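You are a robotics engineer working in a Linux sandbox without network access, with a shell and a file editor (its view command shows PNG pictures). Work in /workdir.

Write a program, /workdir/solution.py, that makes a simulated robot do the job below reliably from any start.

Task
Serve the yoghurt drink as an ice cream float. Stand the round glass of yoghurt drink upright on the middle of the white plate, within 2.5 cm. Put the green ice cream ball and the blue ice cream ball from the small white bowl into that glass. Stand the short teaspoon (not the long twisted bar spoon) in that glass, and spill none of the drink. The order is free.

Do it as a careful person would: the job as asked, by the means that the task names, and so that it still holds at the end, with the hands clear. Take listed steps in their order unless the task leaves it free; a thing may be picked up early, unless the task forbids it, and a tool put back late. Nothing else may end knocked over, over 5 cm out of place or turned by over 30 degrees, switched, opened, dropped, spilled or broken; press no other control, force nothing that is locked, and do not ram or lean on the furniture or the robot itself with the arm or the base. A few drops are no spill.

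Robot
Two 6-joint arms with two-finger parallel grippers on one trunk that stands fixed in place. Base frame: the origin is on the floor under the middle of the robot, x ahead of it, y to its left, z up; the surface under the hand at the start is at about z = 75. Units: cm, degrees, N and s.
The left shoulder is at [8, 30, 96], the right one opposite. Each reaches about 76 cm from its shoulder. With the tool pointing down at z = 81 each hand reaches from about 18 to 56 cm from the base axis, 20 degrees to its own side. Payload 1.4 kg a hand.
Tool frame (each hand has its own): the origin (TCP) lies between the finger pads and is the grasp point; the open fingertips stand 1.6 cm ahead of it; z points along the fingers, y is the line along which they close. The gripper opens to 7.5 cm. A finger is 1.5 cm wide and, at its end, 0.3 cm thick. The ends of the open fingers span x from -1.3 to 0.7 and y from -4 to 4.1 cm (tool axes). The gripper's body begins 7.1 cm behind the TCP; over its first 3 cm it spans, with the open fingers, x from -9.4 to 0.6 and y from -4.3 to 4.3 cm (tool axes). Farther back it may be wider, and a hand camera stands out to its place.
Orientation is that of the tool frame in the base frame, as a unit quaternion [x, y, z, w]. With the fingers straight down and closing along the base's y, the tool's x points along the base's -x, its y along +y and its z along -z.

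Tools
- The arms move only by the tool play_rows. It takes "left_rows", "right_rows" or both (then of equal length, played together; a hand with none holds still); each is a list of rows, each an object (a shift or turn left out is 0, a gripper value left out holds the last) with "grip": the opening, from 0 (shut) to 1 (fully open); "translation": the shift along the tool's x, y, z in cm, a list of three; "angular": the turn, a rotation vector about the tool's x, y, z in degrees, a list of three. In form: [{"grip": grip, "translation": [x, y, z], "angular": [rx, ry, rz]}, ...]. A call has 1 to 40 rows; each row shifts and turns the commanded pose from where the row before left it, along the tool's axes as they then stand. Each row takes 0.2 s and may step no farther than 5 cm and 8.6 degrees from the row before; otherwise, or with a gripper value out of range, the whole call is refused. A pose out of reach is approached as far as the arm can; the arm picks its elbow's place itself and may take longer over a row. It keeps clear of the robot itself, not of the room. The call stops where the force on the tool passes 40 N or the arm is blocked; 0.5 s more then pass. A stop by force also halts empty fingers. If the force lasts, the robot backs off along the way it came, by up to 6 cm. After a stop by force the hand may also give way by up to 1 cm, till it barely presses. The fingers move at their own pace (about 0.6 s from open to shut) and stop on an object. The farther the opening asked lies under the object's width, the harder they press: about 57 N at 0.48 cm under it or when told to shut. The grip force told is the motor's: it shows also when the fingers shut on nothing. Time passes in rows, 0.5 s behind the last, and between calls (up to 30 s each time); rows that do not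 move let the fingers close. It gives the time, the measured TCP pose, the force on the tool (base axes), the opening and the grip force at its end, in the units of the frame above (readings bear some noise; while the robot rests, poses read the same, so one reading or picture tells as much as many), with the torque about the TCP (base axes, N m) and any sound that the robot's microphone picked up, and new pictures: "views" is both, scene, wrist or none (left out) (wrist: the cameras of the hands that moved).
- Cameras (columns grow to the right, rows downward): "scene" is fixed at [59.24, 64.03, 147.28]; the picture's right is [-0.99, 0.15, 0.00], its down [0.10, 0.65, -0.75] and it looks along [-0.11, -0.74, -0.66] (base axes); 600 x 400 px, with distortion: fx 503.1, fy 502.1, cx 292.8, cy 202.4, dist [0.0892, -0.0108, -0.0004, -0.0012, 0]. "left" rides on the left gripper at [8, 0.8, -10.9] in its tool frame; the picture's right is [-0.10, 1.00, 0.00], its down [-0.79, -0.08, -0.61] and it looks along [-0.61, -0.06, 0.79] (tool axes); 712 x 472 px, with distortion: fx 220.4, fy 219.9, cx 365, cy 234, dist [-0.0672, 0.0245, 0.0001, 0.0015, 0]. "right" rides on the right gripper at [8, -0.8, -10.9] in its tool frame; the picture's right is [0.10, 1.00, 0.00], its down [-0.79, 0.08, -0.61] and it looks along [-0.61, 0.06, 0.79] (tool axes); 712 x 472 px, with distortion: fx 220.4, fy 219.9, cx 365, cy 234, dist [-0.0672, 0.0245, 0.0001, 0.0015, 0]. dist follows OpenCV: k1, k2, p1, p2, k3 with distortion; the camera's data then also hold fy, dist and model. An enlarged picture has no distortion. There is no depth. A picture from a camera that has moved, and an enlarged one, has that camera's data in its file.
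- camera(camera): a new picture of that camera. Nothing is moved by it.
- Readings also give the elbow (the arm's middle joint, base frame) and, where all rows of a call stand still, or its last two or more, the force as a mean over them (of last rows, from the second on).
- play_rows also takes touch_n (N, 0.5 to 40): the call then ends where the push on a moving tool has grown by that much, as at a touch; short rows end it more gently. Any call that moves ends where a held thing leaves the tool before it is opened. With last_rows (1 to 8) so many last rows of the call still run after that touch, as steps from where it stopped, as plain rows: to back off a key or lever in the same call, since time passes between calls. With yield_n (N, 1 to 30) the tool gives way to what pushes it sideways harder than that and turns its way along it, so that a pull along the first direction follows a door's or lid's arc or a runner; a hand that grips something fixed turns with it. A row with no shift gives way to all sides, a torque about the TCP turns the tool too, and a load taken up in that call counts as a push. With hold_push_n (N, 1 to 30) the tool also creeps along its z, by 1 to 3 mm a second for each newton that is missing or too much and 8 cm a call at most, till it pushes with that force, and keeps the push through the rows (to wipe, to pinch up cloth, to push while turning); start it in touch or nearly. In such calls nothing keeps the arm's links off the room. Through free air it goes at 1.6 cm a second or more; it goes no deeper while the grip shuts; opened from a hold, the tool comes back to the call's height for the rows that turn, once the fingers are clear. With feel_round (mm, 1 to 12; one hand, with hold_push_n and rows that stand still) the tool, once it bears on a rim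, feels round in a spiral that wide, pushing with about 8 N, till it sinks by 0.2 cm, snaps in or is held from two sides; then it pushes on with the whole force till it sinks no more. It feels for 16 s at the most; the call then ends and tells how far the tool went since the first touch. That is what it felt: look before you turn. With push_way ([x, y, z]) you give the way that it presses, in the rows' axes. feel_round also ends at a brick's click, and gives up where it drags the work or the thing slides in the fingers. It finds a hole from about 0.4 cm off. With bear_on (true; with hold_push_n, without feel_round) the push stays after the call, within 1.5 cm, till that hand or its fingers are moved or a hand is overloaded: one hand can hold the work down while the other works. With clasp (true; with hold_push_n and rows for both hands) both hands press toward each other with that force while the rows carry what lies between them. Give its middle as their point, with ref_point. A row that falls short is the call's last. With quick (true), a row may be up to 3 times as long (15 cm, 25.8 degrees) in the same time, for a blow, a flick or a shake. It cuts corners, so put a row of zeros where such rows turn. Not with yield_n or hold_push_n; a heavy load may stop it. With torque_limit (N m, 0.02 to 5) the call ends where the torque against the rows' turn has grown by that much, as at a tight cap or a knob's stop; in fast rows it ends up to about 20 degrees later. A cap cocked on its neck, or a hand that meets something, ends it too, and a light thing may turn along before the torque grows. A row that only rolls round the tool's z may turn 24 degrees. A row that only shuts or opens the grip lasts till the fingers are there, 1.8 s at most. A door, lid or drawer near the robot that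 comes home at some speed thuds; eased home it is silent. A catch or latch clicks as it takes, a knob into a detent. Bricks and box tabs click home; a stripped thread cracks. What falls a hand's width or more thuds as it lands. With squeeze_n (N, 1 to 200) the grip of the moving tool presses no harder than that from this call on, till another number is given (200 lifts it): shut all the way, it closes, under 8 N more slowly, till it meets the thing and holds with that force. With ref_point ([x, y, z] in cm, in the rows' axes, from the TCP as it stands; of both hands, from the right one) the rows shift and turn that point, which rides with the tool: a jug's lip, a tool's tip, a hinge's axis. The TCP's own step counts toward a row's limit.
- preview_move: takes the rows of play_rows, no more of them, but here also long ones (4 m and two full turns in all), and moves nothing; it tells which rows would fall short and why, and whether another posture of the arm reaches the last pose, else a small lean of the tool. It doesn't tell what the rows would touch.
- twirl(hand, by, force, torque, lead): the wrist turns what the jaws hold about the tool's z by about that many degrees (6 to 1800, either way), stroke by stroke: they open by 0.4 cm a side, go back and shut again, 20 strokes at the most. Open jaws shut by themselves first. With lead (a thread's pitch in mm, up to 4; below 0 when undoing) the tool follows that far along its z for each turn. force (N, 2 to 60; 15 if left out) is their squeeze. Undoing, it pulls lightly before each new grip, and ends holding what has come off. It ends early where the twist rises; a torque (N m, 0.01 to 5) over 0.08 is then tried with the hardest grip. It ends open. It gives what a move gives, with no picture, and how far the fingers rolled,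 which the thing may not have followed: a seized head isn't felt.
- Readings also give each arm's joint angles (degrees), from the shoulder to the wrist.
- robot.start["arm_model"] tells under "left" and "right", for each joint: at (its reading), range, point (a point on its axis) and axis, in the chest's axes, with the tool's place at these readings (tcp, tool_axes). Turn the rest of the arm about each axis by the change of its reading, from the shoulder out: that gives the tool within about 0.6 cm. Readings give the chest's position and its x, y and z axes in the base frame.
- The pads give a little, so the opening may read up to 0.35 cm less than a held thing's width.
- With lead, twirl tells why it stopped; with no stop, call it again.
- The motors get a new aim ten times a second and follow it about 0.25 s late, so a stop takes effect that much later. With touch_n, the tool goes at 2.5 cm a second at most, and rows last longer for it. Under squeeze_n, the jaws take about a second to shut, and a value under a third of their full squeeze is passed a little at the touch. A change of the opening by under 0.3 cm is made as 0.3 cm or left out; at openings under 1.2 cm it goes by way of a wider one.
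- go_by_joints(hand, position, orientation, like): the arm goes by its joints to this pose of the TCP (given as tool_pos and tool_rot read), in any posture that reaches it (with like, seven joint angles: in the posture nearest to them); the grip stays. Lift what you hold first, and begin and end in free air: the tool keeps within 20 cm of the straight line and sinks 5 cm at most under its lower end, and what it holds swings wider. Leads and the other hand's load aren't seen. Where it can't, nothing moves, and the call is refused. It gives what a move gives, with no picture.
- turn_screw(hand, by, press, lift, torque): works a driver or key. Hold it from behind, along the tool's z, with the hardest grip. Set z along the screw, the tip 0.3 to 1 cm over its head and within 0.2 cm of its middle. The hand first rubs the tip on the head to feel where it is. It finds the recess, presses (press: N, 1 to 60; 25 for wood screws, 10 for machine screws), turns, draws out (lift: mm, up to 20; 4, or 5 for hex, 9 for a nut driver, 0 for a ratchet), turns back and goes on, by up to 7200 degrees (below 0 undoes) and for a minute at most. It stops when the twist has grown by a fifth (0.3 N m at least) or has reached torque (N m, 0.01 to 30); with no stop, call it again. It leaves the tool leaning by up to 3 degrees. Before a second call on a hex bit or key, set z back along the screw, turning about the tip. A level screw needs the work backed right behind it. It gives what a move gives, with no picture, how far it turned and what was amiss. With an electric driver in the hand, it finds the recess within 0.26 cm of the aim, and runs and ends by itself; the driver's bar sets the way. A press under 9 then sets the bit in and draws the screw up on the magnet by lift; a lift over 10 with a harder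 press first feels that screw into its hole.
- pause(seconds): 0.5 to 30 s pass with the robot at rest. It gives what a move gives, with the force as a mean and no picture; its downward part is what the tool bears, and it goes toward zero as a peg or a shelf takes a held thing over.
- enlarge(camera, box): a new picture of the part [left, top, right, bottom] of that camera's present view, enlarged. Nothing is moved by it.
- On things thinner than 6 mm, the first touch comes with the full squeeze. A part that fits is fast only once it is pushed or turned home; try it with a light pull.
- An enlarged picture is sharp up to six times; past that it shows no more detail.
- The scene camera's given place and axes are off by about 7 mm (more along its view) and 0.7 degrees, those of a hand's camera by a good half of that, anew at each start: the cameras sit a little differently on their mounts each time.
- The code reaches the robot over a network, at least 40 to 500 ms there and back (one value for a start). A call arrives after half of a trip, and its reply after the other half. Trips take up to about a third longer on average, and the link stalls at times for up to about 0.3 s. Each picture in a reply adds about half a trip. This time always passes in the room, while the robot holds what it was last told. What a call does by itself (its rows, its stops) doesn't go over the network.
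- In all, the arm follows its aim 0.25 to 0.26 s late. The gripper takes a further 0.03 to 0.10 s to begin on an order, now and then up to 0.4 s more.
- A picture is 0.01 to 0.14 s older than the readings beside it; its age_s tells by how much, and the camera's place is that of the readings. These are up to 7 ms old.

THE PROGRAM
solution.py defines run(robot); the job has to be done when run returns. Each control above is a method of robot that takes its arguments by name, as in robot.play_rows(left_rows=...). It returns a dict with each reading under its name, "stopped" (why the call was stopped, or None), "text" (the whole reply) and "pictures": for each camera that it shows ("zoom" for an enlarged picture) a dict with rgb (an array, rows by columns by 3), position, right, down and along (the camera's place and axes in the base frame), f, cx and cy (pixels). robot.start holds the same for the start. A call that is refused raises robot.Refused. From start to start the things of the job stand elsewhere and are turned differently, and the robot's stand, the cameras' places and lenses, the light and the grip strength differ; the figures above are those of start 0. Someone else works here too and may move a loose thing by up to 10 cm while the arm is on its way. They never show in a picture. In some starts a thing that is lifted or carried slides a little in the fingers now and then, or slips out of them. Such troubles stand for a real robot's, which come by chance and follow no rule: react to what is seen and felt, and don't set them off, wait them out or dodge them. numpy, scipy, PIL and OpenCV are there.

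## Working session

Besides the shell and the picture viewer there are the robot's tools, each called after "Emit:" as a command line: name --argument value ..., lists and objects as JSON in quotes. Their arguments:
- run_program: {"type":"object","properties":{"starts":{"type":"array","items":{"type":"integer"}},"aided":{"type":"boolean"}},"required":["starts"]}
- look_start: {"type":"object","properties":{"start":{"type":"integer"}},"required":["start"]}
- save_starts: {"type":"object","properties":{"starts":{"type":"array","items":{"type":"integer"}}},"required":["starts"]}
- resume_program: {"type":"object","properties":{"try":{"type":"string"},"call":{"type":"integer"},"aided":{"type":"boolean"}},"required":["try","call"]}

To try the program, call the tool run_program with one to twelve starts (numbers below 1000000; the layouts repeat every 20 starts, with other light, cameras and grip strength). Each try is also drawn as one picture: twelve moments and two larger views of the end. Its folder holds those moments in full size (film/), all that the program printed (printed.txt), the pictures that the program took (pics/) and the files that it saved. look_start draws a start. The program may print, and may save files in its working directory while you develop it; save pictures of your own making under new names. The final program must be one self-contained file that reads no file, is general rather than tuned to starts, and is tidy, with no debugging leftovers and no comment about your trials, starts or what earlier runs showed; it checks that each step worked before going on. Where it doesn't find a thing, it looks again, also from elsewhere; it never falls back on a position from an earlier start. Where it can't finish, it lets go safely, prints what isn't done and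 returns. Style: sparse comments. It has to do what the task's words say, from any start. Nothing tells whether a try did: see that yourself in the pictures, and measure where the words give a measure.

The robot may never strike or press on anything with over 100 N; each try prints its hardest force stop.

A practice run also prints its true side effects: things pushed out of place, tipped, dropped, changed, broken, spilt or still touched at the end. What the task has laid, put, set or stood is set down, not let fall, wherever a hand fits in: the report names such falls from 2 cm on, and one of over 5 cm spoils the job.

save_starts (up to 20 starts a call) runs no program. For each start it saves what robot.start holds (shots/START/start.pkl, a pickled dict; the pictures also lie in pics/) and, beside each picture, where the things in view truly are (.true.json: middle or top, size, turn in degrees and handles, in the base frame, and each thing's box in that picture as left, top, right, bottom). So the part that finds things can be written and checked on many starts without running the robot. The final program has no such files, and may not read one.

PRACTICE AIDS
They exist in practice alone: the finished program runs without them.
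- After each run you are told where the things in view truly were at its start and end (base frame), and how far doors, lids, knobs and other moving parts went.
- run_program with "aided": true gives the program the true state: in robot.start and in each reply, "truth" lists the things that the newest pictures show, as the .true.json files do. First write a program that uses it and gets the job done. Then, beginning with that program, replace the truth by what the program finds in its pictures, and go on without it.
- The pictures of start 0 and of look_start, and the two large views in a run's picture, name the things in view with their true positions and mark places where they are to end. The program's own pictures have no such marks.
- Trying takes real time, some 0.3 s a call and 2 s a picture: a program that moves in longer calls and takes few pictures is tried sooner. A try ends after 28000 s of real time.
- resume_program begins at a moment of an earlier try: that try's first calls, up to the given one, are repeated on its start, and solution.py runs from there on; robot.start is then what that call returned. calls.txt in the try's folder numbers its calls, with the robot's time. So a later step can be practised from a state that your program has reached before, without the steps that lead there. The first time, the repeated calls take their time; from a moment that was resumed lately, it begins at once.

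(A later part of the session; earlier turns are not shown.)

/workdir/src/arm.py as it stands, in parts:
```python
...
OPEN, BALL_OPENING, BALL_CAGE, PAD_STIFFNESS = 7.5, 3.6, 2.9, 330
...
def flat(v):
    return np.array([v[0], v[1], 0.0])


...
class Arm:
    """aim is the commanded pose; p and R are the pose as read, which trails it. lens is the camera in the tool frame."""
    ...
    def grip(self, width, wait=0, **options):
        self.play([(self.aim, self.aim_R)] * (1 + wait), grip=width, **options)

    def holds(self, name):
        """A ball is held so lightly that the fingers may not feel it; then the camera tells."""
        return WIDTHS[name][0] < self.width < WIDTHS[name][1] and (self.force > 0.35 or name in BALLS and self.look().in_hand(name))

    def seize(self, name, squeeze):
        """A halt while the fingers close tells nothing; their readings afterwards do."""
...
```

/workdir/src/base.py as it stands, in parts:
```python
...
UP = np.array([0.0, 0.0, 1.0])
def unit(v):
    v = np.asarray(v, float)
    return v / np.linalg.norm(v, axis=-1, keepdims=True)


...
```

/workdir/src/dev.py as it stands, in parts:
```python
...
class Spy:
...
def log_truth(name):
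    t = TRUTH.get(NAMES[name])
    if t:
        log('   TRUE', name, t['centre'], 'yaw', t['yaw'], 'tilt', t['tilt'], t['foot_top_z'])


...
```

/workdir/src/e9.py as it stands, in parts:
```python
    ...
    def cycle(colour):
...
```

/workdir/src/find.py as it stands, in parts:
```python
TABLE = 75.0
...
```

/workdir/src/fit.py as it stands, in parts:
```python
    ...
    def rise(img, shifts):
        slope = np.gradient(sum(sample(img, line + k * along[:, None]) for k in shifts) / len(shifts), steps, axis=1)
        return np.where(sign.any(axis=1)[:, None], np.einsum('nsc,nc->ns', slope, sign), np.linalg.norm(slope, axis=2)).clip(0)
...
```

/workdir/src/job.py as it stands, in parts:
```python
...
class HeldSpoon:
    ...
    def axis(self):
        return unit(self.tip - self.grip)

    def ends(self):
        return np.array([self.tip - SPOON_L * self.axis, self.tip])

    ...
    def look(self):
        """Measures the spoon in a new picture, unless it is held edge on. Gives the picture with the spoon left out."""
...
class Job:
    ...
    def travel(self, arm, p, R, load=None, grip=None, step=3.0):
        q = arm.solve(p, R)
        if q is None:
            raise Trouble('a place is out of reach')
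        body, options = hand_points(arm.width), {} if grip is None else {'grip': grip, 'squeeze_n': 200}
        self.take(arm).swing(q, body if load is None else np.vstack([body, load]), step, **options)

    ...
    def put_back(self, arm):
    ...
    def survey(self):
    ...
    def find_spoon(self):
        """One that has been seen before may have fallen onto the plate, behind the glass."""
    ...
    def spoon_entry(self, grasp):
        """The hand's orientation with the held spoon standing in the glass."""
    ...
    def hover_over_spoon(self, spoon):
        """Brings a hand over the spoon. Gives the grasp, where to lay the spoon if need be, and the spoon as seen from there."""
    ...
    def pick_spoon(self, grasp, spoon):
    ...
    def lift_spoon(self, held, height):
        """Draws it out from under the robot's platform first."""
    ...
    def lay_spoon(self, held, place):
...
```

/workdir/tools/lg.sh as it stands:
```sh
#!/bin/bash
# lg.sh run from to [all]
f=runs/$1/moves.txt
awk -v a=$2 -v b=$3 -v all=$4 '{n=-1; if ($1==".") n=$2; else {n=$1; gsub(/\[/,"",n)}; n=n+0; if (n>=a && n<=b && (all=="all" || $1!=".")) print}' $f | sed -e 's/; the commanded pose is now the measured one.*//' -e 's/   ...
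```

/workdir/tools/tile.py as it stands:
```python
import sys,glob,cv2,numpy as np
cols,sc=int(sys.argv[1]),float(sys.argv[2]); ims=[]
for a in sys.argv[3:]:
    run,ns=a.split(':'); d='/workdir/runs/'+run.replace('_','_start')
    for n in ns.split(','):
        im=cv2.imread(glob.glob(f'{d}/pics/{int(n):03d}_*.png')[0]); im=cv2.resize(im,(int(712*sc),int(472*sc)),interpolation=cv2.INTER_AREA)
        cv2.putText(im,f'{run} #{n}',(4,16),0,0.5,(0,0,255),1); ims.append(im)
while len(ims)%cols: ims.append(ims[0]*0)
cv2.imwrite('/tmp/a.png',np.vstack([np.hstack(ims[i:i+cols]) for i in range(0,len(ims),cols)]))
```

```bash
cd /workdir && cat > src/e12.py <<'E'


def run(robot):
    global SPOON_SQUEEZE
    robot = Spy(robot)
    job = Job(robot)
    job.survey()
    job.room.at['glass'] = job.room.at['plate'] + 0.6 * UP
    job.room.at['bowl'] = job.room.at.get('bowl', np.array([35, -30, 75.]))
    modes = itertools.cycle(MODES)
    for _ in range(int(abs(robot.start['left_wrist_force'][0]) * 10) % 4):
        next(modes)
    spoon = None
    while robot.n < 270:
        try:
            grasp, place, spoon = job.hover_over_spoon(spoon or job.find_spoon())
            name, SPOON_SQUEEZE, limit, under = next(modes) if place is None else MODES[0]

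            def ease(self):
                thing, width, self.held = self.held, self.width + self.force / PAD_STIFFNESS, None
                with contextlib.suppress(Halted):
                    for _ in range(3):
                        if self.force > limit:
                            self.grip(width + 0.45, wait=1, squeeze_n=200)
                            self.grip(max(width - under, 0), wait=4)
                self.seize(thing, max(self.force, 8))
            Arm.ease = ease
            held = job.pick_spoon(grasp, spoon)
            job.tried['spoon'].clear()
            arm = held.arm
            if place is not None:
                spoon = None
                job.lay_spoon(held, place)
                continue
            w0, f0, stage = arm.width, arm.force, 'lift'
            try:
                entry = job.spoon_entry(held.grasp)
                job.lift_spoon(held, 14)
                stage, back = 'swing', -unit(flat(entry[:, 2]))
                job.travel(arm, job.room.at['glass'] + 11.5 * UP + 8 * back - entry @ held.tip, entry, load=held.ends(), step=2.0)
                before = held.axis
                held.look()
                droop = np.degrees(np.arctan2(held.axis[2], held.axis[0]) - np.arctan2(before[2], before[0]))
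                log_truth('spoon')
                w1, stage = arm.width, 'back'
                job.put_back(arm)
                print('HOLD', name, 'w', w0, 'F', f0, 'kept', 'w', w1, 'droop', round(droop), 'slant', grasp.slant)
            except Trouble as trouble:
                print('HOLD', name, 'w', w0, 'F', f0, 'LOST' if 'left the tool' in str(trouble) or 'lost' in str(trouble) else 'OTHER', stage, str(trouble)[:45])
                job.last_seen['spoon'] = flat(arm.p) + TABLE * UP
                if arm.held and arm.holds('spoon'):
                    job.put_back(arm)
                arm.held, spoon = None, None
            arm.rise()
        except Trouble as trouble:
            print('TROUBLE', str(trouble)[:60])
            spoon = None
            for arm in job.arms:
                arm.held = None
                with contextlib.suppress(Trouble):
                    arm.rise()
            if isinstance(trouble, Missing):
                break


MODES = [('A', 12, 22, 0.14), ('B', 18, 27, 0.21), ('C', 28, 36, 0.3), ('D', 200, 200, 0)]
E
cd src && cat base.py find.py fit.py see.py arm.py room.py dev.py job.py e12.py > ../solution.py && python3 -m py_compile ../solution.py
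```

```text
(no output)
```

Emit:
run_program --starts '[136,141,144,145,146,147,148,150]' --aided true

```text
start 136: the program ran to its end; ended at 649 s after 295 calls; force stops 0; side effects: none; picture: runs/051_start136/film.png
truly, at the start (base frame, cm): round glass middle [70.2, -0.9, 79.6], turned -90.0 degrees; side plate middle [41.2, 2.1, 76.0], turned -13.0 degrees; green ice cream ball middle [33.0, -21.0, 76.7], turned -90.0 degrees; blue ice cream ball middle [35.0, -17.0, 76.7], turned -90.0 degrees; teaspoon middle [27.1, 23.3, 75.7], turned 58.0 degrees; glass top [70.2, -0.9, 75.4], turned -90.0 degrees; small bowl middle [34.0, -19.0, 77.3], turned -90.0 degrees; mug middle [42.0, 39.5, 79.7], turned 110.0 degrees; tall glass middle [44.0, 50.0, 82.5], turned -90.0 degrees; paper straw middle [42.3, 58.1, 85.8], turned -84.0 degrees; opened yoghurt bottle middle [56.5, 30.0, 79.9], turned 80.0 degrees; paper straw middle [43.5, 58.5, 85.8], turned -50.0 degrees; paper straw middle [44.3, 59.1, 85.8], turned -37.0 degrees; paper straw middle [44.7, 59.8, 85.8], turned -26.0 degrees; paper straw middle [45.0, 60.7, 85.8], turned -14.0 degrees; paper straw middle [39.5, 63.0, 85.8], turned 145.0 degrees
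truly, at the end (base frame, cm): round glass middle [70.2, -0.9, 79.6], turned -90.0 degrees; side plate middle [41.2, 2.1, 76.0], turned -13.0 degrees; green ice cream ball middle [33.0, -21.0, 76.7], turned -90.0 degrees; blue ice cream ball middle [35.0, -17.0, 76.7], turned -90.0 degrees; teaspoon middle [27.4, 20.9, 75.8], turned 86.0 degrees; glass top [70.2, -0.9, 75.4], turned -90.0 degrees; mug middle [42.0, 39.5, 79.7], turned 110.0 degrees; bar spoon middle [38.0, -45.0, 75.4], turned -90.0 degrees; opened yoghurt bottle middle [56.5, 30.0, 79.9], turned 80.0 degrees; crumpled foil lid middle [60.1, 23.2, 75.3], turned -38.0 degrees; small bowl middle [34.0, -19.0, 77.3], turned -90.0 degrees; window handle middle [9.6, -74.9, 128.7], turned to 0.0 degrees (shut 0.0, open 90.0)
truly, parts that move: window handle turns from 0 (shut) to 90 (open) degrees: 0 at the start, 0 to 0 on the way, 0 at the end
HOLD D w 0.68 F 50.3 kept w 0.66 droop -2 slant 25
HOLD A w 0.77 F 6.5 LOST lift the left arm halted: stopped in row 6 (left h
HOLD B w 0.75 F 18.5 LOST back the left arm halted: stopped in row 10 (left 
HOLD C w 0.82 F 35.5 kept w 0.82 droop 0 slant 25
HOLD D w 0.8 F 49.8 LOST lift the left arm halted: stopped in row 12 (left 
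HOLD A w 0.82 F 35.8 kept w 0.77 droop 5 slant 25
HOLD B w 0.82 F 26.1 kept w 0.82 droop -2 slant 25
HOLD C w 0.82 F 34.2 kept w 0.82 droop -3 slant 25

start 141: the program ran to its end; ended at 507 s after 276 calls; force stops 0; side effects: none; picture: runs/051_start141/film.png
truly, at the start (base frame, cm): round glass middle [70.2, -10.9, 79.6], turned -90.0 degrees; side plate middle [39.3, -7.4, 76.0], turned 88.0 degrees; green ice cream ball middle [33.0, -31.0, 76.7], turned -90.0 degrees; blue ice cream ball middle [35.0, -27.0, 76.7], turned -90.0 degrees; teaspoon middle [40.9, 9.7, 75.7], turned -74.0 degrees; mug middle [42.0, 29.5, 79.7], turned 110.0 degrees; small bowl middle [34.0, -29.0, 77.3], turned -90.0 degrees; paper straw middle [42.3, 48.1, 85.8], turned -84.0 degrees; tall glass middle [44.0, 40.0, 82.5], turned -90.0 degrees; paper straw middle [43.5, 48.5, 85.8], turned -50.0 degrees; paper straw middle [44.3, 49.1, 85.8], turned -37.0 degrees; paper straw middle [44.7, 49.8, 85.8], turned -26.0 degrees; paper straw middle [39.5, 53.0, 85.8], turned 145.0 degrees; paper straw middle [45.0, 50.7, 85.8], turned -14.0 degrees; paper straw middle [40.2, 53.6, 85.8], turned 134.0 degrees; paper straw middle [44.8, 52.1, 85.8], turned 15.0 degrees
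truly, at the end (base frame, cm): round glass middle [70.2, -10.9, 79.6], turned -90.0 degrees; side plate middle [39.3, -7.4, 76.0], turned 88.0 degrees; green ice cream ball middle [33.0, -31.0, 76.7], turned -90.0 degrees; blue ice cream ball middle [35.0, -27.0, 76.7], turned -90.0 degrees; teaspoon middle [34.2, 4.5, 76.1], turned 94.0 degrees; glass top [70.2, -10.9, 75.4], turned -90.0 degrees; mug middle [42.0, 29.5, 79.7], turned 110.0 degrees; opened yoghurt bottle middle [56.5, 20.0, 79.9], turned 80.0 degrees; crumpled foil lid middle [60.1, 13.2, 75.3], turned -38.0 degrees; bar spoon middle [38.0, -55.0, 75.4], turned -90.0 degrees; small bowl middle [34.0, -29.0, 77.3], turned -90.0 degrees; foil lid of the white yoghurt bottle middle [72.9, 1.0, 84.6]; tall glass middle [44.0, 40.0, 82.5], turned -90.0 degrees; white yoghurt bottle middle [72.6, 0.9, 79.9], turned 110.0 degrees; foil lid of the dark blue yoghurt bottle middle [75.9, -4.8, 84.6]; dark blue yoghurt bottle middle [75.6, -4.8, 79.9], turned 99.0 degrees
truly, parts that move: kitchen scale tare button slides from 0 (shut) to 2 (open) mm: -0 at the start, -0 to -0 on the way, -0 at the end; syrup pump slides from 0 (shut) to 13 (open) mm: -0 at the start, -0 to -0 on the way, -0 at the end; window handle turns from 0 (shut) to 90 (open) degrees: 0 at the start, 0 to 0 on the way, 0 at the end
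HOLD C w 0.7 F 35.7 kept w 0.7 droop -6 slant 25
HOLD D w 0.69 F 59.2 LOST lift the left arm halted: stopped in row 8 (left h
HOLD A w 0.76 F 10.9 kept w 0.75 droop -5 slant 25
HOLD B w 0.72 F 24.6 LOST lift the left arm halted: stopped in row 12 (left 
HOLD C w 0.7 F 43.9 kept w 0.7 droop -4 slant 25
HOLD D w 0.68 F 59.0 kept w 0.67 droop -3 slant 25
HOLD A w 0.74 F 7.8 LOST swing the left arm halted: stopped in row 12 (left

start 144: the program ran to its end; ended at 579 s after 299 calls; force stops 0; side effects: none; picture: runs/051_start144/film.png
truly, at the start (base frame, cm): round glass middle [70.2, -5.9, 79.6], turned -90.0 degrees; side plate middle [44.4, -6.0, 76.0], turned 84.0 degrees; green ice cream ball middle [33.0, -26.0, 76.7], turned -90.0 degrees; blue ice cream ball middle [35.0, -22.0, 76.7], turned -90.0 degrees; teaspoon middle [25.3, 13.3, 75.7], turned -161.0 degrees; glass top [70.2, -5.9, 75.4], turned -90.0 degrees; mug middle [42.0, 34.5, 79.7], turned 110.0 degrees; small bowl middle [34.0, -24.0, 77.3], turned -90.0 degrees; tall glass middle [44.0, 45.0, 82.5], turned -90.0 degrees; paper straw middle [42.2, 53.1, 85.8], turned -84.0 degrees; paper straw middle [43.5, 53.5, 85.8], turned -50.0 degrees; paper straw middle [44.2, 54.1, 85.8], turned -37.0 degrees; paper straw middle [44.7, 54.9, 85.8], turned -26.0 degrees; paper straw middle [39.5, 58.0, 85.8], turned 145.0 degrees; paper straw middle [45.0, 55.7, 85.8], turned -14.0 degrees; paper straw middle [40.2, 58.6, 85.8], turned 134.0 degrees
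truly, at the end (base frame, cm): round glass middle [70.2, -5.9, 79.6], turned -90.0 degrees; side plate middle [44.4, -6.0, 76.0], turned 84.0 degrees; green ice cream ball middle [33.0, -26.0, 76.7], turned -90.0 degrees; blue ice cream ball middle [35.0, -22.0, 76.7], turned -90.0 degrees; teaspoon middle [34.8, 12.1, 75.8], turned -146.0 degrees; glass top [70.2, -5.9, 75.4], turned -90.0 degrees; mug middle [42.0, 34.5, 79.7], turned 110.0 degrees; opened yoghurt bottle middle [56.5, 25.0, 79.9], turned 80.0 degrees; crumpled foil lid middle [60.1, 18.2, 75.3], turned -38.0 degrees; bar spoon middle [38.0, -50.0, 75.4], turned -90.0 degrees; tall glass middle [44.0, 45.0, 82.5], turned -90.0 degrees; foil lid of the white yoghurt bottle middle [72.9, 6.0, 84.6]; white yoghurt bottle middle [72.6, 5.9, 79.9], turned 110.0 degrees; small bowl middle [34.0, -24.0, 77.3], turned -90.0 degrees; foil lid of the dark blue yoghurt bottle middle [75.9, 0.2, 84.6]; dark blue yoghurt bottle middle [75.6, 0.2, 79.9], turned 99.0 degrees
truly, parts that move: window handle turns from 0 (shut) to 90 (open) degrees: 0 at the start, 0 to 0 on the way, 0 at the end; syrup pump slides from 0 (shut) to 13 (open) mm: -0 at the start, -0 to -0 on the way, -0 at the end
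HOLD B w 0.78 F 7.1 kept w 0.78 droop 4 slant 25
HOLD C w 0.76 F 34.7 kept w 0.76 droop -4 slant 25
HOLD D w 0.71 F 57.3 LOST lift the left arm halted: stopped in row 10 (left 
HOLD A w 0.81 F 7.5 kept w 0.81 droop 3 slant 25
HOLD B w 0.76 F 40.7 LOST swing the left arm halted: stopped in row 12 (left 
TROUBLE the teaspoon was missed
HOLD C w 0.83 F 30.6 kept w 0.83 droop -1 slant 25

start 145: the program ran to its end; ended at 578 s after 299 calls; force stops 0; side effects: none; picture: runs/051_start145/film.png
truly, at the start (base frame, cm): round glass middle [70.2, -5.9, 79.6], turned -90.0 degrees; side plate middle [47.7, -2.7, 76.0], turned 10.0 degrees; green ice cream ball middle [33.0, -26.0, 76.7], turned -90.0 degrees; blue ice cream ball middle [35.0, -22.0, 76.7], turned -90.0 degrees; teaspoon middle [31.4, 21.7, 75.7], turned -84.0 degrees; glass top [70.2, -5.9, 75.4], turned -90.0 degrees; mug middle [42.0, 34.5, 79.7], turned 110.0 degrees; small bowl middle [34.0, -24.0, 77.3], turned -90.0 degrees; tall glass middle [44.0, 45.0, 82.5], turned -90.0 degrees; paper straw middle [42.3, 53.1, 85.8], turned -84.0 degrees; paper straw middle [43.5, 53.5, 85.8], turned -50.0 degrees; paper straw middle [44.3, 54.1, 85.8], turned -37.0 degrees; paper straw middle [44.7, 54.8, 85.8], turned -26.0 degrees; paper straw middle [39.5, 58.0, 85.8], turned 145.0 degrees; paper straw middle [45.0, 55.7, 85.8], turned -14.0 degrees; paper straw middle [40.2, 58.6, 85.8], turned 134.0 degrees
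truly, at the end (base frame, cm): round glass middle [70.2, -5.9, 79.6], turned -90.0 degrees; side plate middle [47.7, -2.7, 76.0], turned 10.0 degrees; green ice cream ball middle [33.0, -26.0, 76.7], turned -90.0 degrees; blue ice cream ball middle [35.0, -22.0, 76.7], turned -90.0 degrees; teaspoon middle [25.3, 19.0, 75.7], turned -94.0 degrees; glass top [70.2, -5.9, 75.4], turned -90.0 degrees; mug middle [42.0, 34.5, 79.7], turned 110.0 degrees; bar spoon middle [38.0, -50.0, 75.4], turned -90.0 degrees; opened yoghurt bottle middle [56.5, 25.0, 79.9], turned 80.0 degrees; small bowl middle [34.0, -24.0, 77.3], turned -90.0 degrees; crumpled foil lid middle [60.1, 18.2, 75.3], turned -38.0 degrees; window handle middle [9.6, -79.9, 128.7], turned to 0.0 degrees (shut 0.0, open 90.0)
truly, parts that move: kitchen scale tare button slides from 0 (shut) to 2 (open) mm: -0 at the start, -0 to -0 on the way, -0 at the end; cold key of the frother slides from 0 (shut) to 2 (open) mm: -0 at the start, -0 to -0 on the way, -0 at the end; window handle turns from 0 (shut) to 90 (open) degrees: 0 at the start, 0 to 0 on the way, 0 at the end
TROUBLE the teaspoon is not where it was
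HOLD C w 0.75 F 14.6 LOST lift the left arm halted: stopped in row 5 (left h
TROUBLE the left arm halted: it fell short
TROUBLE the teaspoon was missed
TROUBLE the left arm halted: it fell short
HOLD A w 0.27 F 11.5 kept w 0.27 droop 0 slant 25
HOLD B w 0.78 F 22.1 kept w 0.78 droop 1 slant 25
HOLD C w 0.78 F 34.1 kept w 0.75 droop 1 slant 25
HOLD D w 0.75 F 53.2 kept w 0.75 droop 2 slant 25

start 146: the program ran to its end; ended at 513 s after 299 calls; force stops 0; side effects: none; picture: runs/051_start146/film.png
truly, at the start (base frame, cm): round glass middle [70.2, 4.1, 79.6], turned -90.0 degrees; side plate middle [25.7, 3.1, 76.0], turned -83.0 degrees; green ice cream ball middle [33.0, -16.0, 76.7], turned -90.0 degrees; blue ice cream ball middle [35.0, -12.0, 76.7], turned -90.0 degrees; teaspoon middle [36.7, 25.5, 75.7], turned 106.0 degrees; glass top [70.2, 4.1, 75.4], turned -90.0 degrees; small bowl middle [34.0, -14.0, 77.3], turned -90.0 degrees; bar spoon middle [38.0, -40.0, 75.4], turned -90.0 degrees; mug middle [42.0, 44.5, 79.7], turned 110.0 degrees
truly, at the end (base frame, cm): round glass middle [70.2, 4.1, 79.6], turned -90.0 degrees; side plate middle [25.7, 3.1, 76.0], turned -83.0 degrees; green ice cream ball middle [33.0, -16.0, 76.7], turned -90.0 degrees; blue ice cream ball middle [35.0, -12.0, 76.7], turned -90.0 degrees; teaspoon middle [33.2, 26.7, 75.7], turned 105.0 degrees; glass top [70.2, 4.1, 75.4], turned -90.0 degrees; mug middle [42.0, 44.5, 79.7], turned 110.0 degrees; opened yoghurt bottle middle [56.5, 35.0, 79.9], turned 80.0 degrees; crumpled foil lid middle [60.1, 28.2, 75.3], turned -38.0 degrees; bar spoon middle [38.0, -40.0, 75.4], turned -90.0 degrees; small bowl middle [34.0, -14.0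, 77.3], turned -90.0 degrees; foil lid of the white yoghurt bottle middle [72.9, 16.0, 84.6]; white yoghurt bottle middle [72.6, 15.9, 79.9], turned 110.0 degrees; foil lid of the dark blue yoghurt bottle middle [75.9, 10.2, 84.6]; dark blue yoghurt bottle middle [75.6, 10.2, 79.9], turned 99.0 degrees
truly, parts that move: syrup pump slides from 0 (shut) to 13 (open) mm: -0 at the start, -0 to -0 on the way, -0 at the end
HOLD C w 0.74 F 29.9 kept w 0.74 droop -5 slant 25
HOLD D w 0.72 F 51.9 kept w 0.72 droop -5 slant 25
HOLD A w 0.79 F 5.9 kept w 0.79 droop -5 slant 25
HOLD B w 0.77 F 16.5 kept w 0.77 droop -6 slant 25
HOLD C w 0.74 F 36.8 kept w 0.74 droop -6 slant 25
HOLD D w 0.72 F 51.8 kept w 0.72 droop -5 slant 25
HOLD A w 0.79 F 6.4 kept w 0.79 droop -5 slant 25
HOLD B w 0.74 F 38.7 kept w 0.74 droop -5 slant 25
HOLD C w 0.7 F 39.6 kept w 0.7 droop -3 slant 25

start 147: the program ran to its end; ended at 598 s after 278 calls; force stops 0; side effects: none; picture: runs/051_start147/film.png
truly, at the start (base frame, cm): round glass middle [75.2, -5.9, 79.6], turned -90.0 degrees; side plate middle [41.7, -7.0, 76.0], turned 13.0 degrees; green ice cream ball middle [38.0, -26.0, 76.7], turned -90.0 degrees; blue ice cream ball middle [40.0, -22.0, 76.7], turned -90.0 degrees; teaspoon middle [43.7, 13.6, 75.7], turned -61.0 degrees; small bowl middle [39.0, -24.0, 77.3], turned -90.0 degrees; mug middle [47.0, 34.5, 79.7], turned 110.0 degrees; tall glass middle [49.0, 45.0, 82.5], turned -90.0 degrees; paper straw middle [47.3, 53.1, 85.8], turned -84.0 degrees; paper straw middle [48.5, 53.5, 85.8], turned -50.0 degrees; paper straw middle [49.3, 54.1, 85.8], turned -37.0 degrees; paper straw middle [44.5, 58.0, 85.8], turned 145.0 degrees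; paper straw middle [49.7, 54.8, 85.8], turned -26.0 degrees; paper straw middle [45.2, 58.6, 85.8], turned 134.0 degrees; paper straw middle [50.0, 55.7, 85.8], turned -14.0 degrees; paper straw middle [49.8, 57.1, 85.8], turned 15.0 degrees
truly, at the end (base frame, cm): round glass middle [75.2, -5.9, 79.6], turned -90.0 degrees; side plate middle [41.7, -7.0, 76.0], turned 13.0 degrees; green ice cream ball middle [38.0, -26.0, 76.7], turned -90.0 degrees; blue ice cream ball middle [40.0, -22.0, 76.7], turned -90.0 degrees; teaspoon middle [40.0, 9.1, 75.7], turned 31.0 degrees; glass top [75.2, -5.9, 75.4], turned -90.0 degrees; mug middle [47.0, 34.5, 79.7], turned 110.0 degrees; opened yoghurt bottle middle [61.5, 25.0, 79.9], turned 80.0 degrees; crumpled foil lid middle [65.1, 18.2, 75.3], turned -38.0 degrees; bar spoon middle [43.0, -50.0, 75.4], turned -90.0 degrees; small bowl middle [39.0, -24.0, 77.3], turned -90.0 degrees; tall glass middle [49.0, 45.0, 82.5], turned -90.0 degrees; window handle middle [14.6, -79.9, 128.7], turned to 0.0 degrees (shut 0.0, open 90.0); foil lid of the white yoghurt bottle middle [77.9, 6.0, 84.6]; white yoghurt bottle middle [77.6, 5.9, 79.9], turned 110.0 degrees; foil lid of the dark blue yoghurt bottle middle [80.9, 0.2, 84.6]
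truly, parts that move: kitchen scale tare button slides from 0 (shut) to 2 (open) mm: -0 at the start, -0 to -0 on the way, -0 at the end; window handle turns from 0 (shut) to 90 (open) degrees: 0 at the start, 0 to 0 on the way, 0 at the end
HOLD B w 0.79 F 6.1 kept w 0.79 droop 0 slant 25
HOLD C w 0.76 F 15.9 kept w 0.76 droop -5 slant 25
HOLD D w 0.2 F 49.8 kept w 0.2 droop 0 slant 25
HOLD A w 0.76 F 8.3 kept w 0.76 droop -1 slant 25
HOLD B w 0.77 F 8.4 kept w 0.77 droop 7 slant 25
HOLD C w 0.7 F 35.4 kept w 0.7 droop -6 slant 25

start 148: the program ran to its end; ended at 587 s after 275 calls; force stops 2, the hardest at 40 N; side effects: none; picture: runs/051_start148/film.png
truly, at the start (base frame, cm): round glass middle [70.2, -15.9, 79.6], turned -90.0 degrees; side plate middle [31.1, -16.3, 76.0], turned 92.0 degrees; green ice cream ball middle [33.0, -36.0, 76.7], turned -90.0 degrees; blue ice cream ball middle [35.0, -32.0, 76.7], turned -90.0 degrees; teaspoon middle [29.4, 15.6, 75.7], turned -85.0 degrees; paper straw middle [42.3, 43.1, 85.8], turned -84.0 degrees; paper straw middle [43.5, 43.5, 85.8], turned -50.0 degrees; paper straw middle [44.2, 44.1, 85.8], turned -37.0 degrees; paper straw middle [39.5, 48.0, 85.8], turned 145.0 degrees; tall glass middle [44.0, 35.0, 82.5], turned -90.0 degrees; paper straw middle [44.7, 44.8, 85.8], turned -26.0 degrees; paper straw middle [40.2, 48.6, 85.8], turned 134.0 degrees; mug middle [42.0, 24.5, 79.7], turned 110.0 degrees; paper straw middle [45.0, 45.7, 85.8], turned -14.0 degrees; small bowl middle [34.0, -34.0, 77.3], turned -90.0 degrees; paper straw middle [44.8, 47.1, 85.8], turned 15.0 degrees
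truly, at the end (base frame, cm): round glass middle [70.2, -15.9, 79.6], turned -90.0 degrees; side plate middle [31.1, -16.3, 76.0], turned 92.0 degrees; green ice cream ball middle [33.0, -36.0, 76.7], turned -90.0 degrees; blue ice cream ball middle [35.0, -32.0, 76.7], turned -90.0 degrees; teaspoon middle [24.5, 8.5, 75.7], turned -86.0 degrees; glass top [70.2, -15.9, 75.4], turned -90.0 degrees; mug middle [42.0, 24.5, 79.7], turned 110.0 degrees; tall glass middle [44.0, 35.0, 82.5], turned -90.0 degrees; small bowl middle [34.0, -34.0, 77.3], turned -90.0 degrees; bar spoon middle [38.0, -60.0, 75.4], turned -90.0 degrees; opened yoghurt bottle middle [56.5, 15.0, 79.9], turned 80.0 degrees; paper straw middle [42.3, 43.1, 85.8], turned -84.0 degrees; paper straw middle [43.5, 43.5, 85.8], turned -50.0 degrees; paper straw middle [44.2, 44.1, 85.8], turned -37.0 degrees; paper straw middle [44.7, 44.8, 85.8], turned -26.0 degrees; pint glass middle [41.9, 46.1, 82.5], turned -90.0 degrees
truly, parts that move: kitchen scale tare button slides from 0 (shut) to 2 (open) mm: -0 at the start, -0 to -0 on the way, -0 at the end
HOLD A w 0.79 F 8.5 LOST back the left arm halted: stopped in row 2 (left h
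HOLD B w 0.74 F 26.1 kept w 0.74 droop 3 slant 25
HOLD C w 0.73 F 41.9 kept w 0.73 droop 0 slant 25
HOLD D w 0.73 F 53.9 kept w 0.73 droop -4 slant 25
TROUBLE the teaspoon was missed
HOLD B w 0.73 F 41.0 kept w 0.73 droop 1 slant 20
HOLD C w 0.77 F 20.7 kept w 0.77 droop -3 slant 25
TROUBLE the teaspoon was missed

start 150: the program ran to its end; ended at 568 s after 271 calls; force stops 0; side effects: none; picture: runs/051_start150/film.png
truly, at the start (base frame, cm): round glass middle [70.2, 4.1, 79.6], turned -90.0 degrees; side plate middle [25.4, 2.5, 76.0], turned 179.0 degrees; green ice cream ball middle [33.0, -16.0, 76.7], turned -90.0 degrees; blue ice cream ball middle [35.0, -12.0, 76.7], turned -90.0 degrees; teaspoon middle [44.6, 27.1, 75.7], turned 165.0 degrees; glass top [70.2, 4.1, 75.4], turned -90.0 degrees; small bowl middle [34.0, -14.0, 77.3], turned -90.0 degrees; mug middle [42.0, 44.5, 79.7], turned 110.0 degrees; bar spoon middle [38.0, -40.0, 75.4], turned -90.0 degrees
truly, at the end (base frame, cm): round glass middle [70.2, 4.1, 79.6], turned -90.0 degrees; side plate middle [25.4, 2.5, 76.0], turned 179.0 degrees; green ice cream ball middle [33.0, -16.0, 76.7], turned -90.0 degrees; teaspoon middle [45.4, 28.6, 75.7], turned 87.0 degrees; glass top [70.2, 4.1, 75.4], turned -90.0 degrees; opened yoghurt bottle middle [56.5, 35.0, 79.9], turned 80.0 degrees; crumpled foil lid middle [60.1, 28.2, 75.3], turned -38.0 degrees; foil lid of the white yoghurt bottle middle [72.9, 16.0, 84.6]; white yoghurt bottle middle [72.6, 15.9, 79.9], turned 110.0 degrees; bar spoon middle [38.0, -40.0, 75.4], turned -90.0 degrees; foil lid of the dark blue yoghurt bottle middle [75.9, 10.2, 84.6]; dark blue yoghurt bottle middle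 [75.6, 10.2, 79.9], turned 99.0 degrees; foil lid of the frosted yoghurt bottle middle [78.9, 14.9, 84.6]; frosted yoghurt bottle middle [78.6, 14.9, 79.9], turned 100.0 degrees; small bowl middle [34.0, -14.0, 77.3], turned -90.0 degrees
truly, parts that move: kitchen scale tare button slides from 0 (shut) to 2 (open) mm: -0 at the start, -0 to -0 on the way, -0 at the end; syrup pump slides from 0 (shut) to 13 (open) mm: -0 at the start, -0 to -0 on the way, -0 at the end; cold key of the frother slides from 0 (shut) to 2 (open) mm: -0 at the start, -0 to -0 on the way, -0 at the end
HOLD B w 0.73 F 22.4 kept w 0.73 droop -2 slant 25
HOLD C w 0.73 F 39.7 kept w 0.73 droop -6 slant 25
HOLD D w 0.73 F 49.8 kept w 0.73 droop -7 slant 25
HOLD A w 0.79 F 6.9 kept w 0.79 droop 17 slant 25
HOLD B w 0.79 F 6.8 kept w 0.79 droop 17 slant 25
HOLD C w 0.69 F 39.2 kept w 0.69 droop -1 slant 25
HOLD D w 0.69 F 49.8 kept w 0.69 droop -5 slant 25
```

```bash
cd /workdir && f() { sed -e 's/; the commanded pose is now the measured one.*//' -e 's/  */ /g' -e 's/^[0-9]*[-:]//' | cut -c1-${W:-175}; }; echo 148; grep -n -B4 -A2 "force on the tool\|over 40\|N on the" runs/051_start148/moves.txt | f | head -30; grep -c . runs/051_start148/moves.txt; grep -n "stopped" runs/051_start148/moves.txt | f; echo 145;  grep -n -B3 "out of reach" runs/051_start145/moves.txt | W=260 f | head -24
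```

```text
148
 . 183 l n=2 p=[24.44 16.34 76.66] lag=[ 0.16 -0.2 0.4 ] [-0.3 -0.2 0.1] F=[-0.8, 2.6, 7.1] w=3.22 0.2 
 . 184 l n=2 p=[24.44 16.37 76.63] lag=[ 0.13 -0.2 0.77] [-1. 0.3 0.5] F=[-2.5, 5.1, 11.1] w=3.22 0.3 
 . 185 l n=2 p=[24.44 16.4 76.59] lag=[ 0.13 -0.17 1.13] [-1.6 0.5 1. ] F=[-1.9, 10.9, 20.7] w=3.22 0.5 
[185 397s] spoon touch [-0.05 0.01 -0.11]
 . 186 l n=6 p=[23.91 16.32 76.67] lag=[-0.4 -0.25 1.21] [-3. 1.9 1. ] F=[0.8, 0.6, 0.6] w=1.34 0.0 stopped in row 1 (left hand): the force on the tool passed its limit at 40 
 . 188 l n=3 p=[24.09 16.38 76.65] lag=[ 0.13 0.06 -0.02] [-0. -0.2 0.1] F=[-1.1, -0.5, 1.3] w=3.25 0.0 ['stops so far: 1, the hardest at 40 N']
 . 189 l n=12 p=[23.75 16.27 87.63] lag=[-0.21 -0.05 -0.39] [-0.1 0.1 0.1] F=[0.6, 1.5, -3.7] w=3.25 0.1 ['stops so far: 1, the hardest at 40 N']
-
 . 269 l n=2 p=[24.51 12.83 76.69] lag=[-0. -0.02 0.19] [-0. -0. -0.] F=[-3.3, 2.1, 10.3] w=3.16 0.3 ['stops so far: 1, the hardest at 40 N']
 . 270 l n=2 p=[24.48 12.82 76.66] lag=[-0.03 -0.03 0.56] [-0.5 0.3 0.1] F=[-2.7, 6.3, 15.4] w=3.16 0.1 ['stops so far: 1, the hardest at 40 N']
 . 271 l n=2 p=[24.5 12.86 76.58] lag=[-0.01 0.01 0.88] [-1.6 0.9 0.5] F=[-2.0, 12.2, 22.1] w=3.16 0.5 ['stops so far: 1, the hardest at 40 N']
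[271 580s] spoon touch [-0.15 0.03 -0.12]
 . 272 l n=6 p=[23.57 12.7 76.7 ] lag=[-0.94 -0.15 1. ] [-2.5 3.1 -0.1] F=[-0.2, 0.8, -0.2] w=2.53 0.0 stopped in row 1 (left hand): the force on the tool passed its limit at 
 . 274 l n=3 p=[23.42 12.72 76.71] lag=[-0.16 0.02 0.01] [-0.3 0.4 -0. ] F=[-1.7, 2.4, 3.7] w=3.12 0.2 ['stops so far: 2, the hardest at 40 N']
 . 275 l n=12 p=[23.77 12.72 87.55] lag=[ 0.19 0.02 -0.44] [ 0.8 -1.4 0.7] F=[-0.2, 1.1, -2.5] w=3.14 0.1 ['stops so far: 2, the hardest at 40 N']
297
 . 36 l n=2 p=[28.57 19.81 77.41] lag=[0.16 0.14 0.09] [ 0.4 -0.2 -0. ] F=[-0.8, -0.2, 2.1] w=0.0 5.7 stopped in row 2 (left hand): the held thing left the tool
 . 186 l n=6 p=[23.91 16.32 76.67] lag=[-0.4 -0.25 1.21] [-3. 1.9 1. ] F=[0.8, 0.6, 0.6] w=1.34 0.0 stopped in row 1 (left hand): the force on the tool passed its limit at 40 
 . 272 l n=6 p=[23.57 12.7 76.7 ] lag=[-0.94 -0.15 1. ] [-2.5 3.1 -0.1] F=[-0.2, 0.8, -0.2] w=2.53 0.0 stopped in row 1 (left hand): the force on the tool passed its limit at 
145
 . 73 l n=6 p=[23.64 27.78 75.91] lag=[-0.58 -0.44 0.87] [-2.2 1.2 0.6] F=[-1.4, 1.9, 6.7] w=0.75 14.6 
 . 74 l n=14 p=[23.96 28.16 78.32] lag=[-0.26 -0.06 -9.81] [-0.7 0.3 0.3] F=[0.4, 0.6, -0.4] w=0.0 23.0 stopped in row 5 (left hand): the held thing left the tool
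 . 76 l n=10 p=[23.87 28.12 87.74] lag=[-0.09 -0.04 -0.26] [-0.3 0.6 0.2] F=[-0.1, -0.7, -1.6] w=0.0 22.8 
 . 77 l n=33 p=[20.74 28.47 89.12] lag=[-2.65 -3.17 -2.51] [ -5.9 33.5 105.2] F=[-0.5, 0.3, -2.2] w=7.47 0.0 ["left hand out of reach, approached as far as the arm can: row 14 (row 14: the arm would meet the robot's body; short by 0.3 cm and 6.0 degrees)"]
-
 . 115 l n=15 p=[21.09 28.16 86.65] lag=[-0.09 0.22 -0.01] [ 0.8 0.1 -1.6] F=[4.3, 1.1, 0.0] w=3.15 0.0 
[116 237s] fit spoon [21.16 23.73 75. ] -101 score 0.81 d=[-1.54 1.43 0.4 ] -2 tcp [21.09 28.13 86.59]
[116 237s] spoon plan left (-1, 12, 1, -11, False)
 . 117 l n=36 p=[18.15 27.37 87.36] lag=[-3.81 1.84 0.99] [ 34.1 15.1 113.4] F=[-2.1, 0.3, -1.5] w=3.15 0.0 ["left hand out of reach, approached as far as the arm can: row 15 (row 15: the arm would meet the robot's body; short by 0.1 cm and 6.0 degrees)"]
```

```bash
cd /workdir && W=175 tools/lg.sh 051_start145 56 82 all | grep -v "n=2 "; echo ...;  W=175 tools/lg.sh 051_start145 96 124 all | grep -v "n=2 "; echo; W=175 tools/lg.sh 051_start148 172 181 all; python3 tools/tile.py 3 0.6 051_148:$(ls runs/051_start148/pics | grep png | awk -F_ '$1+0>=170 && $1+0<=200 {printf "%s%d", s, $1; s=","}')
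```

```text
 . 56 l n=22 p=[24.87 30.81 86.69] lag=[-0. 0.18 -0.01] [ 1. -0.4 -0.5] F=[0.2, -0.8, 0.9] w=7.5 0.0 
[57 120s] fit spoon [23.25 24.84 75. ] -93 score 0.86 d=[-1.95 1.04 0.1 ] 0 tcp [24.91 30.78 86.64]
[57 120s] spoon plan left (-3.9, 25, 1, 0, True)
 . 58 l n=7 p=[23.51 29.02 80.18] lag=[ 0.08 0.33 -0.04] [ 0.7 -0.1 0.2] F=[-1.8, 1.2, 2.3] w=3.24 0.1 
[59 123s] fit spoon [23.7 24.29 75. ] -94 score 0.83 d=[-1.5 0.49 0.1 ] 0 tcp [23.53 29. 80.13]
 . 60 l n=3 p=[23.5 29.01 80.18] lag=[ 0.07 0.32 -0.04] [ 0.7 -0.1 0.2] F=[-0.8, 1.1, 1.2] w=3.24 0.0 
 . 61 l n=3 p=[23.8 28.25 78.39] lag=[-0.08 0.25 0.15] [ 0.8 -0.2 -0.1] F=[0.1, 2.0, 1.5] w=3.24 0.1 
[69 134s] spoon touch [ 0.08 0.01 -0.69]
 . 70 l n=6 p=[23.58 27.86 75.9 ] lag=[-0.64 -0.36 0.86] [-2.2 1.3 0.4] F=[-2.9, 2.1, 8.1] w=0.72 42.9 
 . 72 l n=5 p=[23.64 27.78 75.91] lag=[-0.58 -0.44 0.87] [-2.3 1.2 0.6] F=[-2.4, 0.6, 7.8] w=0.75 14.7 
 . 73 l n=6 p=[23.64 27.78 75.91] lag=[-0.58 -0.44 0.87] [-2.2 1.2 0.6] F=[-1.4, 1.9, 6.7] w=0.75 14.6 
 . 74 l n=14 p=[23.96 28.16 78.32] lag=[-0.26 -0.06 -9.81] [-0.7 0.3 0.3] F=[0.4, 0.6, -0.4] w=0.0 23.0 stopped in row 5 (left hand): the held thing left the tool
 . 76 l n=10 p=[23.87 28.12 87.74] lag=[-0.09 -0.04 -0.26] [-0.3 0.6 0.2] F=[-0.1, -0.7, -1.6] w=0.0 22.8 
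 . 77 l n=33 p=[20.74 28.47 89.12] lag=[-2.65 -3.17 -2.51] [ -5.9 33.5 105.2] F=[-0.5, 0.3, -2.2] w=7.47 0.0 ["left hand out of reach, approached as far as the arm can: row 14
 . 79 l n=8 p=[ 32.41 38.56 102.67] lag=[ 0.13 -0.12 0.04] [ 0.3 -0.7 -0.8] F=[-4.4, -0.6, -2.8] w=7.47 0.0 
 . 80 l n=7 p=[ 24.06 51.02 102.97] lag=[ 0.26 -0.15 0.34] [ 0.7 -0.5 -1.3] F=[-2.3, -4.5, -3.5] w=7.47 0.1 
 . 81 r n=22 p=[ 19.4 -5.4 102.46] lag=[ 0.12 0.35 -0.18] [-0. 0.5 -0.1] F=[1.0, 1.2, 0.9] w=7.5 0.2 
 . 82 r n=9 p=[ 25.95 12.63 101.3 ] lag=[-0.11 -0.31 0.3 ] [-0.1 -0.1 -0.5] F=[-3.6, -5.2, -2.6] w=7.5 0.1 
...
[101 198s] spoon touch [ 0.32 0.08 -0.5 ]
 . 102 l n=6 p=[22.87 27.4 76.66] lag=[-0.35 -0.52 1.4 ] [-3. 1. -0.1] F=[-2.6, 3.5, 9.3] w=0.06 53.4 
 . 103 l n=3 p=[23.4 27.82 76.17] lag=[ 0.18 -0.1 0.91] [-1.4 -0.5 -0.2] F=[-0.9, 1.6, 9.5] w=3.15 0.1 
 . 104 l n=12 p=[23.06 27.89 86.98] lag=[-0.16 -0.03 -0.11] [-0.1 -0.3 -0.9] F=[0.0, -0.3, -3.1] w=3.15 0.1 
 . 105 l n=13 p=[ 31.31 41.04 102.74] lag=[ 0.04 -0.23 0.11] [ 0.1 -0.6 -1. ] F=[-6.4, -2.4, -4.4] w=3.15 0.0 
 . 106 l n=5 p=[ 24.18 50.92 102.99] lag=[ 0.38 -0.25 0.36] [ 0.7 -0.2 -1.7] F=[0.3, 0.5, 0.3] w=3.15 0.0 
 . 107 r n=23 p=[ 17.17 -4.48 102.5 ] lag=[-0.03 0.24 -0.14] [-0.1 0.4 -0.3] F=[1.7, 2.3, 1.5] w=7.5 0.1 
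 . 108 r n=8 p=[ 24.05 13.61 102.29] lag=[-0.01 0.01 0.4 ] [ 0.5 -0.5 -0.8] F=[2.1, 2.8, 2.7] w=7.5 0.1 
[109 216s] fit spoon [20.79 27.23 75. ] -96 score 0.78 d=[-1.91 4.93 0.4 ] 3 tcp [ 23.97 13.67 102.3 ]
 . 110 r n=7 p=[26.58 27.73 90.24] lag=[-0.15 0.1 0.38] [ 0.3 -0.2 0.1] F=[-5.2, -11.6, -1.9] w=7.5 0.0 
 . 112 r n=14 p=[ 17.07 -4.29 102.35] lag=[-0.16 0.45 -0.29] [0.4 0.4 0.8] F=[-0.1, 3.3, 0.4] w=7.5 0.1 
 . 113 r n=23 p=[ 24.08 -51.13 102.4 ] lag=[ 0.3 0.05 -0.24] [0.2 0.5 0.5] F=[3.2, -3.1, 2.3] w=7.5 0.0 
 . 114 l n=7 p=[ 32.6 37.39 102.8 ] lag=[-0.02 -0.16 0.17] [ 0.2 -0.3 -1.1] F=[4.8, 2.0, 3.0] w=3.15 0.1 
 . 115 l n=15 p=[21.09 28.16 86.65] lag=[-0.09 0.22 -0.01] [ 0.8 0.1 -1.6] F=[4.3, 1.1, 0.0] w=3.15 0.0 
[116 237s] fit spoon [21.16 23.73 75. ] -101 score 0.81 d=[-1.54 1.43 0.4 ] -2 tcp [21.09 28.13 86.59]
[116 237s] spoon plan left (-1, 12, 1, -11, False)
 . 117 l n=36 p=[18.15 27.37 87.36] lag=[-3.81 1.84 0.99] [ 34.1 15.1 113.4] F=[-2.1, 0.3, -1.5] w=3.15 0.0 ["left hand out of reach, approached as far as the arm can: row 15 
 . 119 l n=9 p=[ 33.81 31.86 102.58] lag=[ 0.22 -0.24 -0.05] [-1. -0.2 -0.9] F=[-2.9, 0.4, -3.0] w=3.15 0.0 
 . 120 l n=9 p=[ 24.55 51.03 102.27] lag=[ 0.75 -0.14 -0.36] [-0.6 0.3 -1.5] F=[1.6, -0.6, -0.3] w=3.15 0.0 
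 . 121 r n=18 p=[ 26.61 -11.44 102.5 ] lag=[ 0.13 -0.02 -0.14] [ 0.5 0.2 -0.4] F=[-1.2, -0.9, -0.1] w=7.5 0.2 
 . 122 r n=14 p=[ 25.72 -3.24 112.36] lag=[ 0.15 0.1 -0.65] [-0.5 0.7 -0.3] F=[-1.1, -0.9, -3.9] w=7.5 0.1 
[123 256s] fit spoon [22.29 30.86 75. ] -96 score 0.52 d=[-0.41 8.56 0.4 ] 3 tcp [ 25.64 -3.22 112.35]
 . 124 r n=17 p=[22.47 31.21 89.73] lag=[ 0.03 -0.24 -0.13] [-0.3 0.4 0.1] F=[1.2, 4.8, 0.3] w=7.5 0.1 

 . 172 l n=4 p=[24.59 16.44 76.64] lag=[-0.09 -0.09 0.05] [-0.1 0.4 -0. ] F=[1.2, 1.4, -1.8] w=1.93 0.1 
 . 173 l n=12 p=[24.48 16.51 87.79] lag=[-0.2 -0.02 -0.16] [-0.1 0.4 -0. ] F=[0.4, 0.6, -2.3] w=1.93 0.1 
 . 174 l n=1 p=[24.66 17.5 86.81] lag=[-0.28 -0.2 0.1 ] [-0.6 0.2 -0.1] F=[-1.6, -0.5, 1.1] w=7.48 0.1 
[175 382s] fit spoon [24.82 12.66 75. ] -85 score 0.85 d=[0.12 0.56 0. ] 4 tcp [24.69 17.38 86.78]
[175 382s] spoon plan left (-3.9, 25, 1, 0, True)
 . 176 l n=7 p=[24.98 16.75 80.45] lag=[ 0.23 -0.13 0.35] [-0.3 -0.1 0.1] F=[0.2, 0.8, 2.2] w=3.22 0.0 
[177 386s] fit spoon [24.77 12.36 75. ] -86 score 0.84 d=[0.07 0.26 0. ] 3 tcp [25. 16.65 80.43]
 . 178 l n=3 p=[24.97 16.75 80.44] lag=[ 0.22 -0.13 0.34] [-0.3 -0.1 0.1] F=[0.4, 1.2, 2.0] w=3.22 0.0 
 . 179 l n=3 p=[24.44 16.35 78.15] lag=[ 0.17 -0.16 0.29] [-0.2 -0.2 0.3] F=[0.0, 1.1, 1.9] w=3.22 0.1 
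 . 180 l n=2 p=[24.47 16.37 77.88] lag=[ 0.17 -0.17 0.42] [-0.2 -0.1 0.2] F=[-0.7, 0.6, 3.0] w=3.22 0.0 
 . 181 l n=2 p=[24.5 16.38 77.39] lag=[ 0.19 -0.17 0.33] [-0.2 -0.2 0.2] F=[-0.1, -0.3, 1.5] w=3.22 0.1 
```

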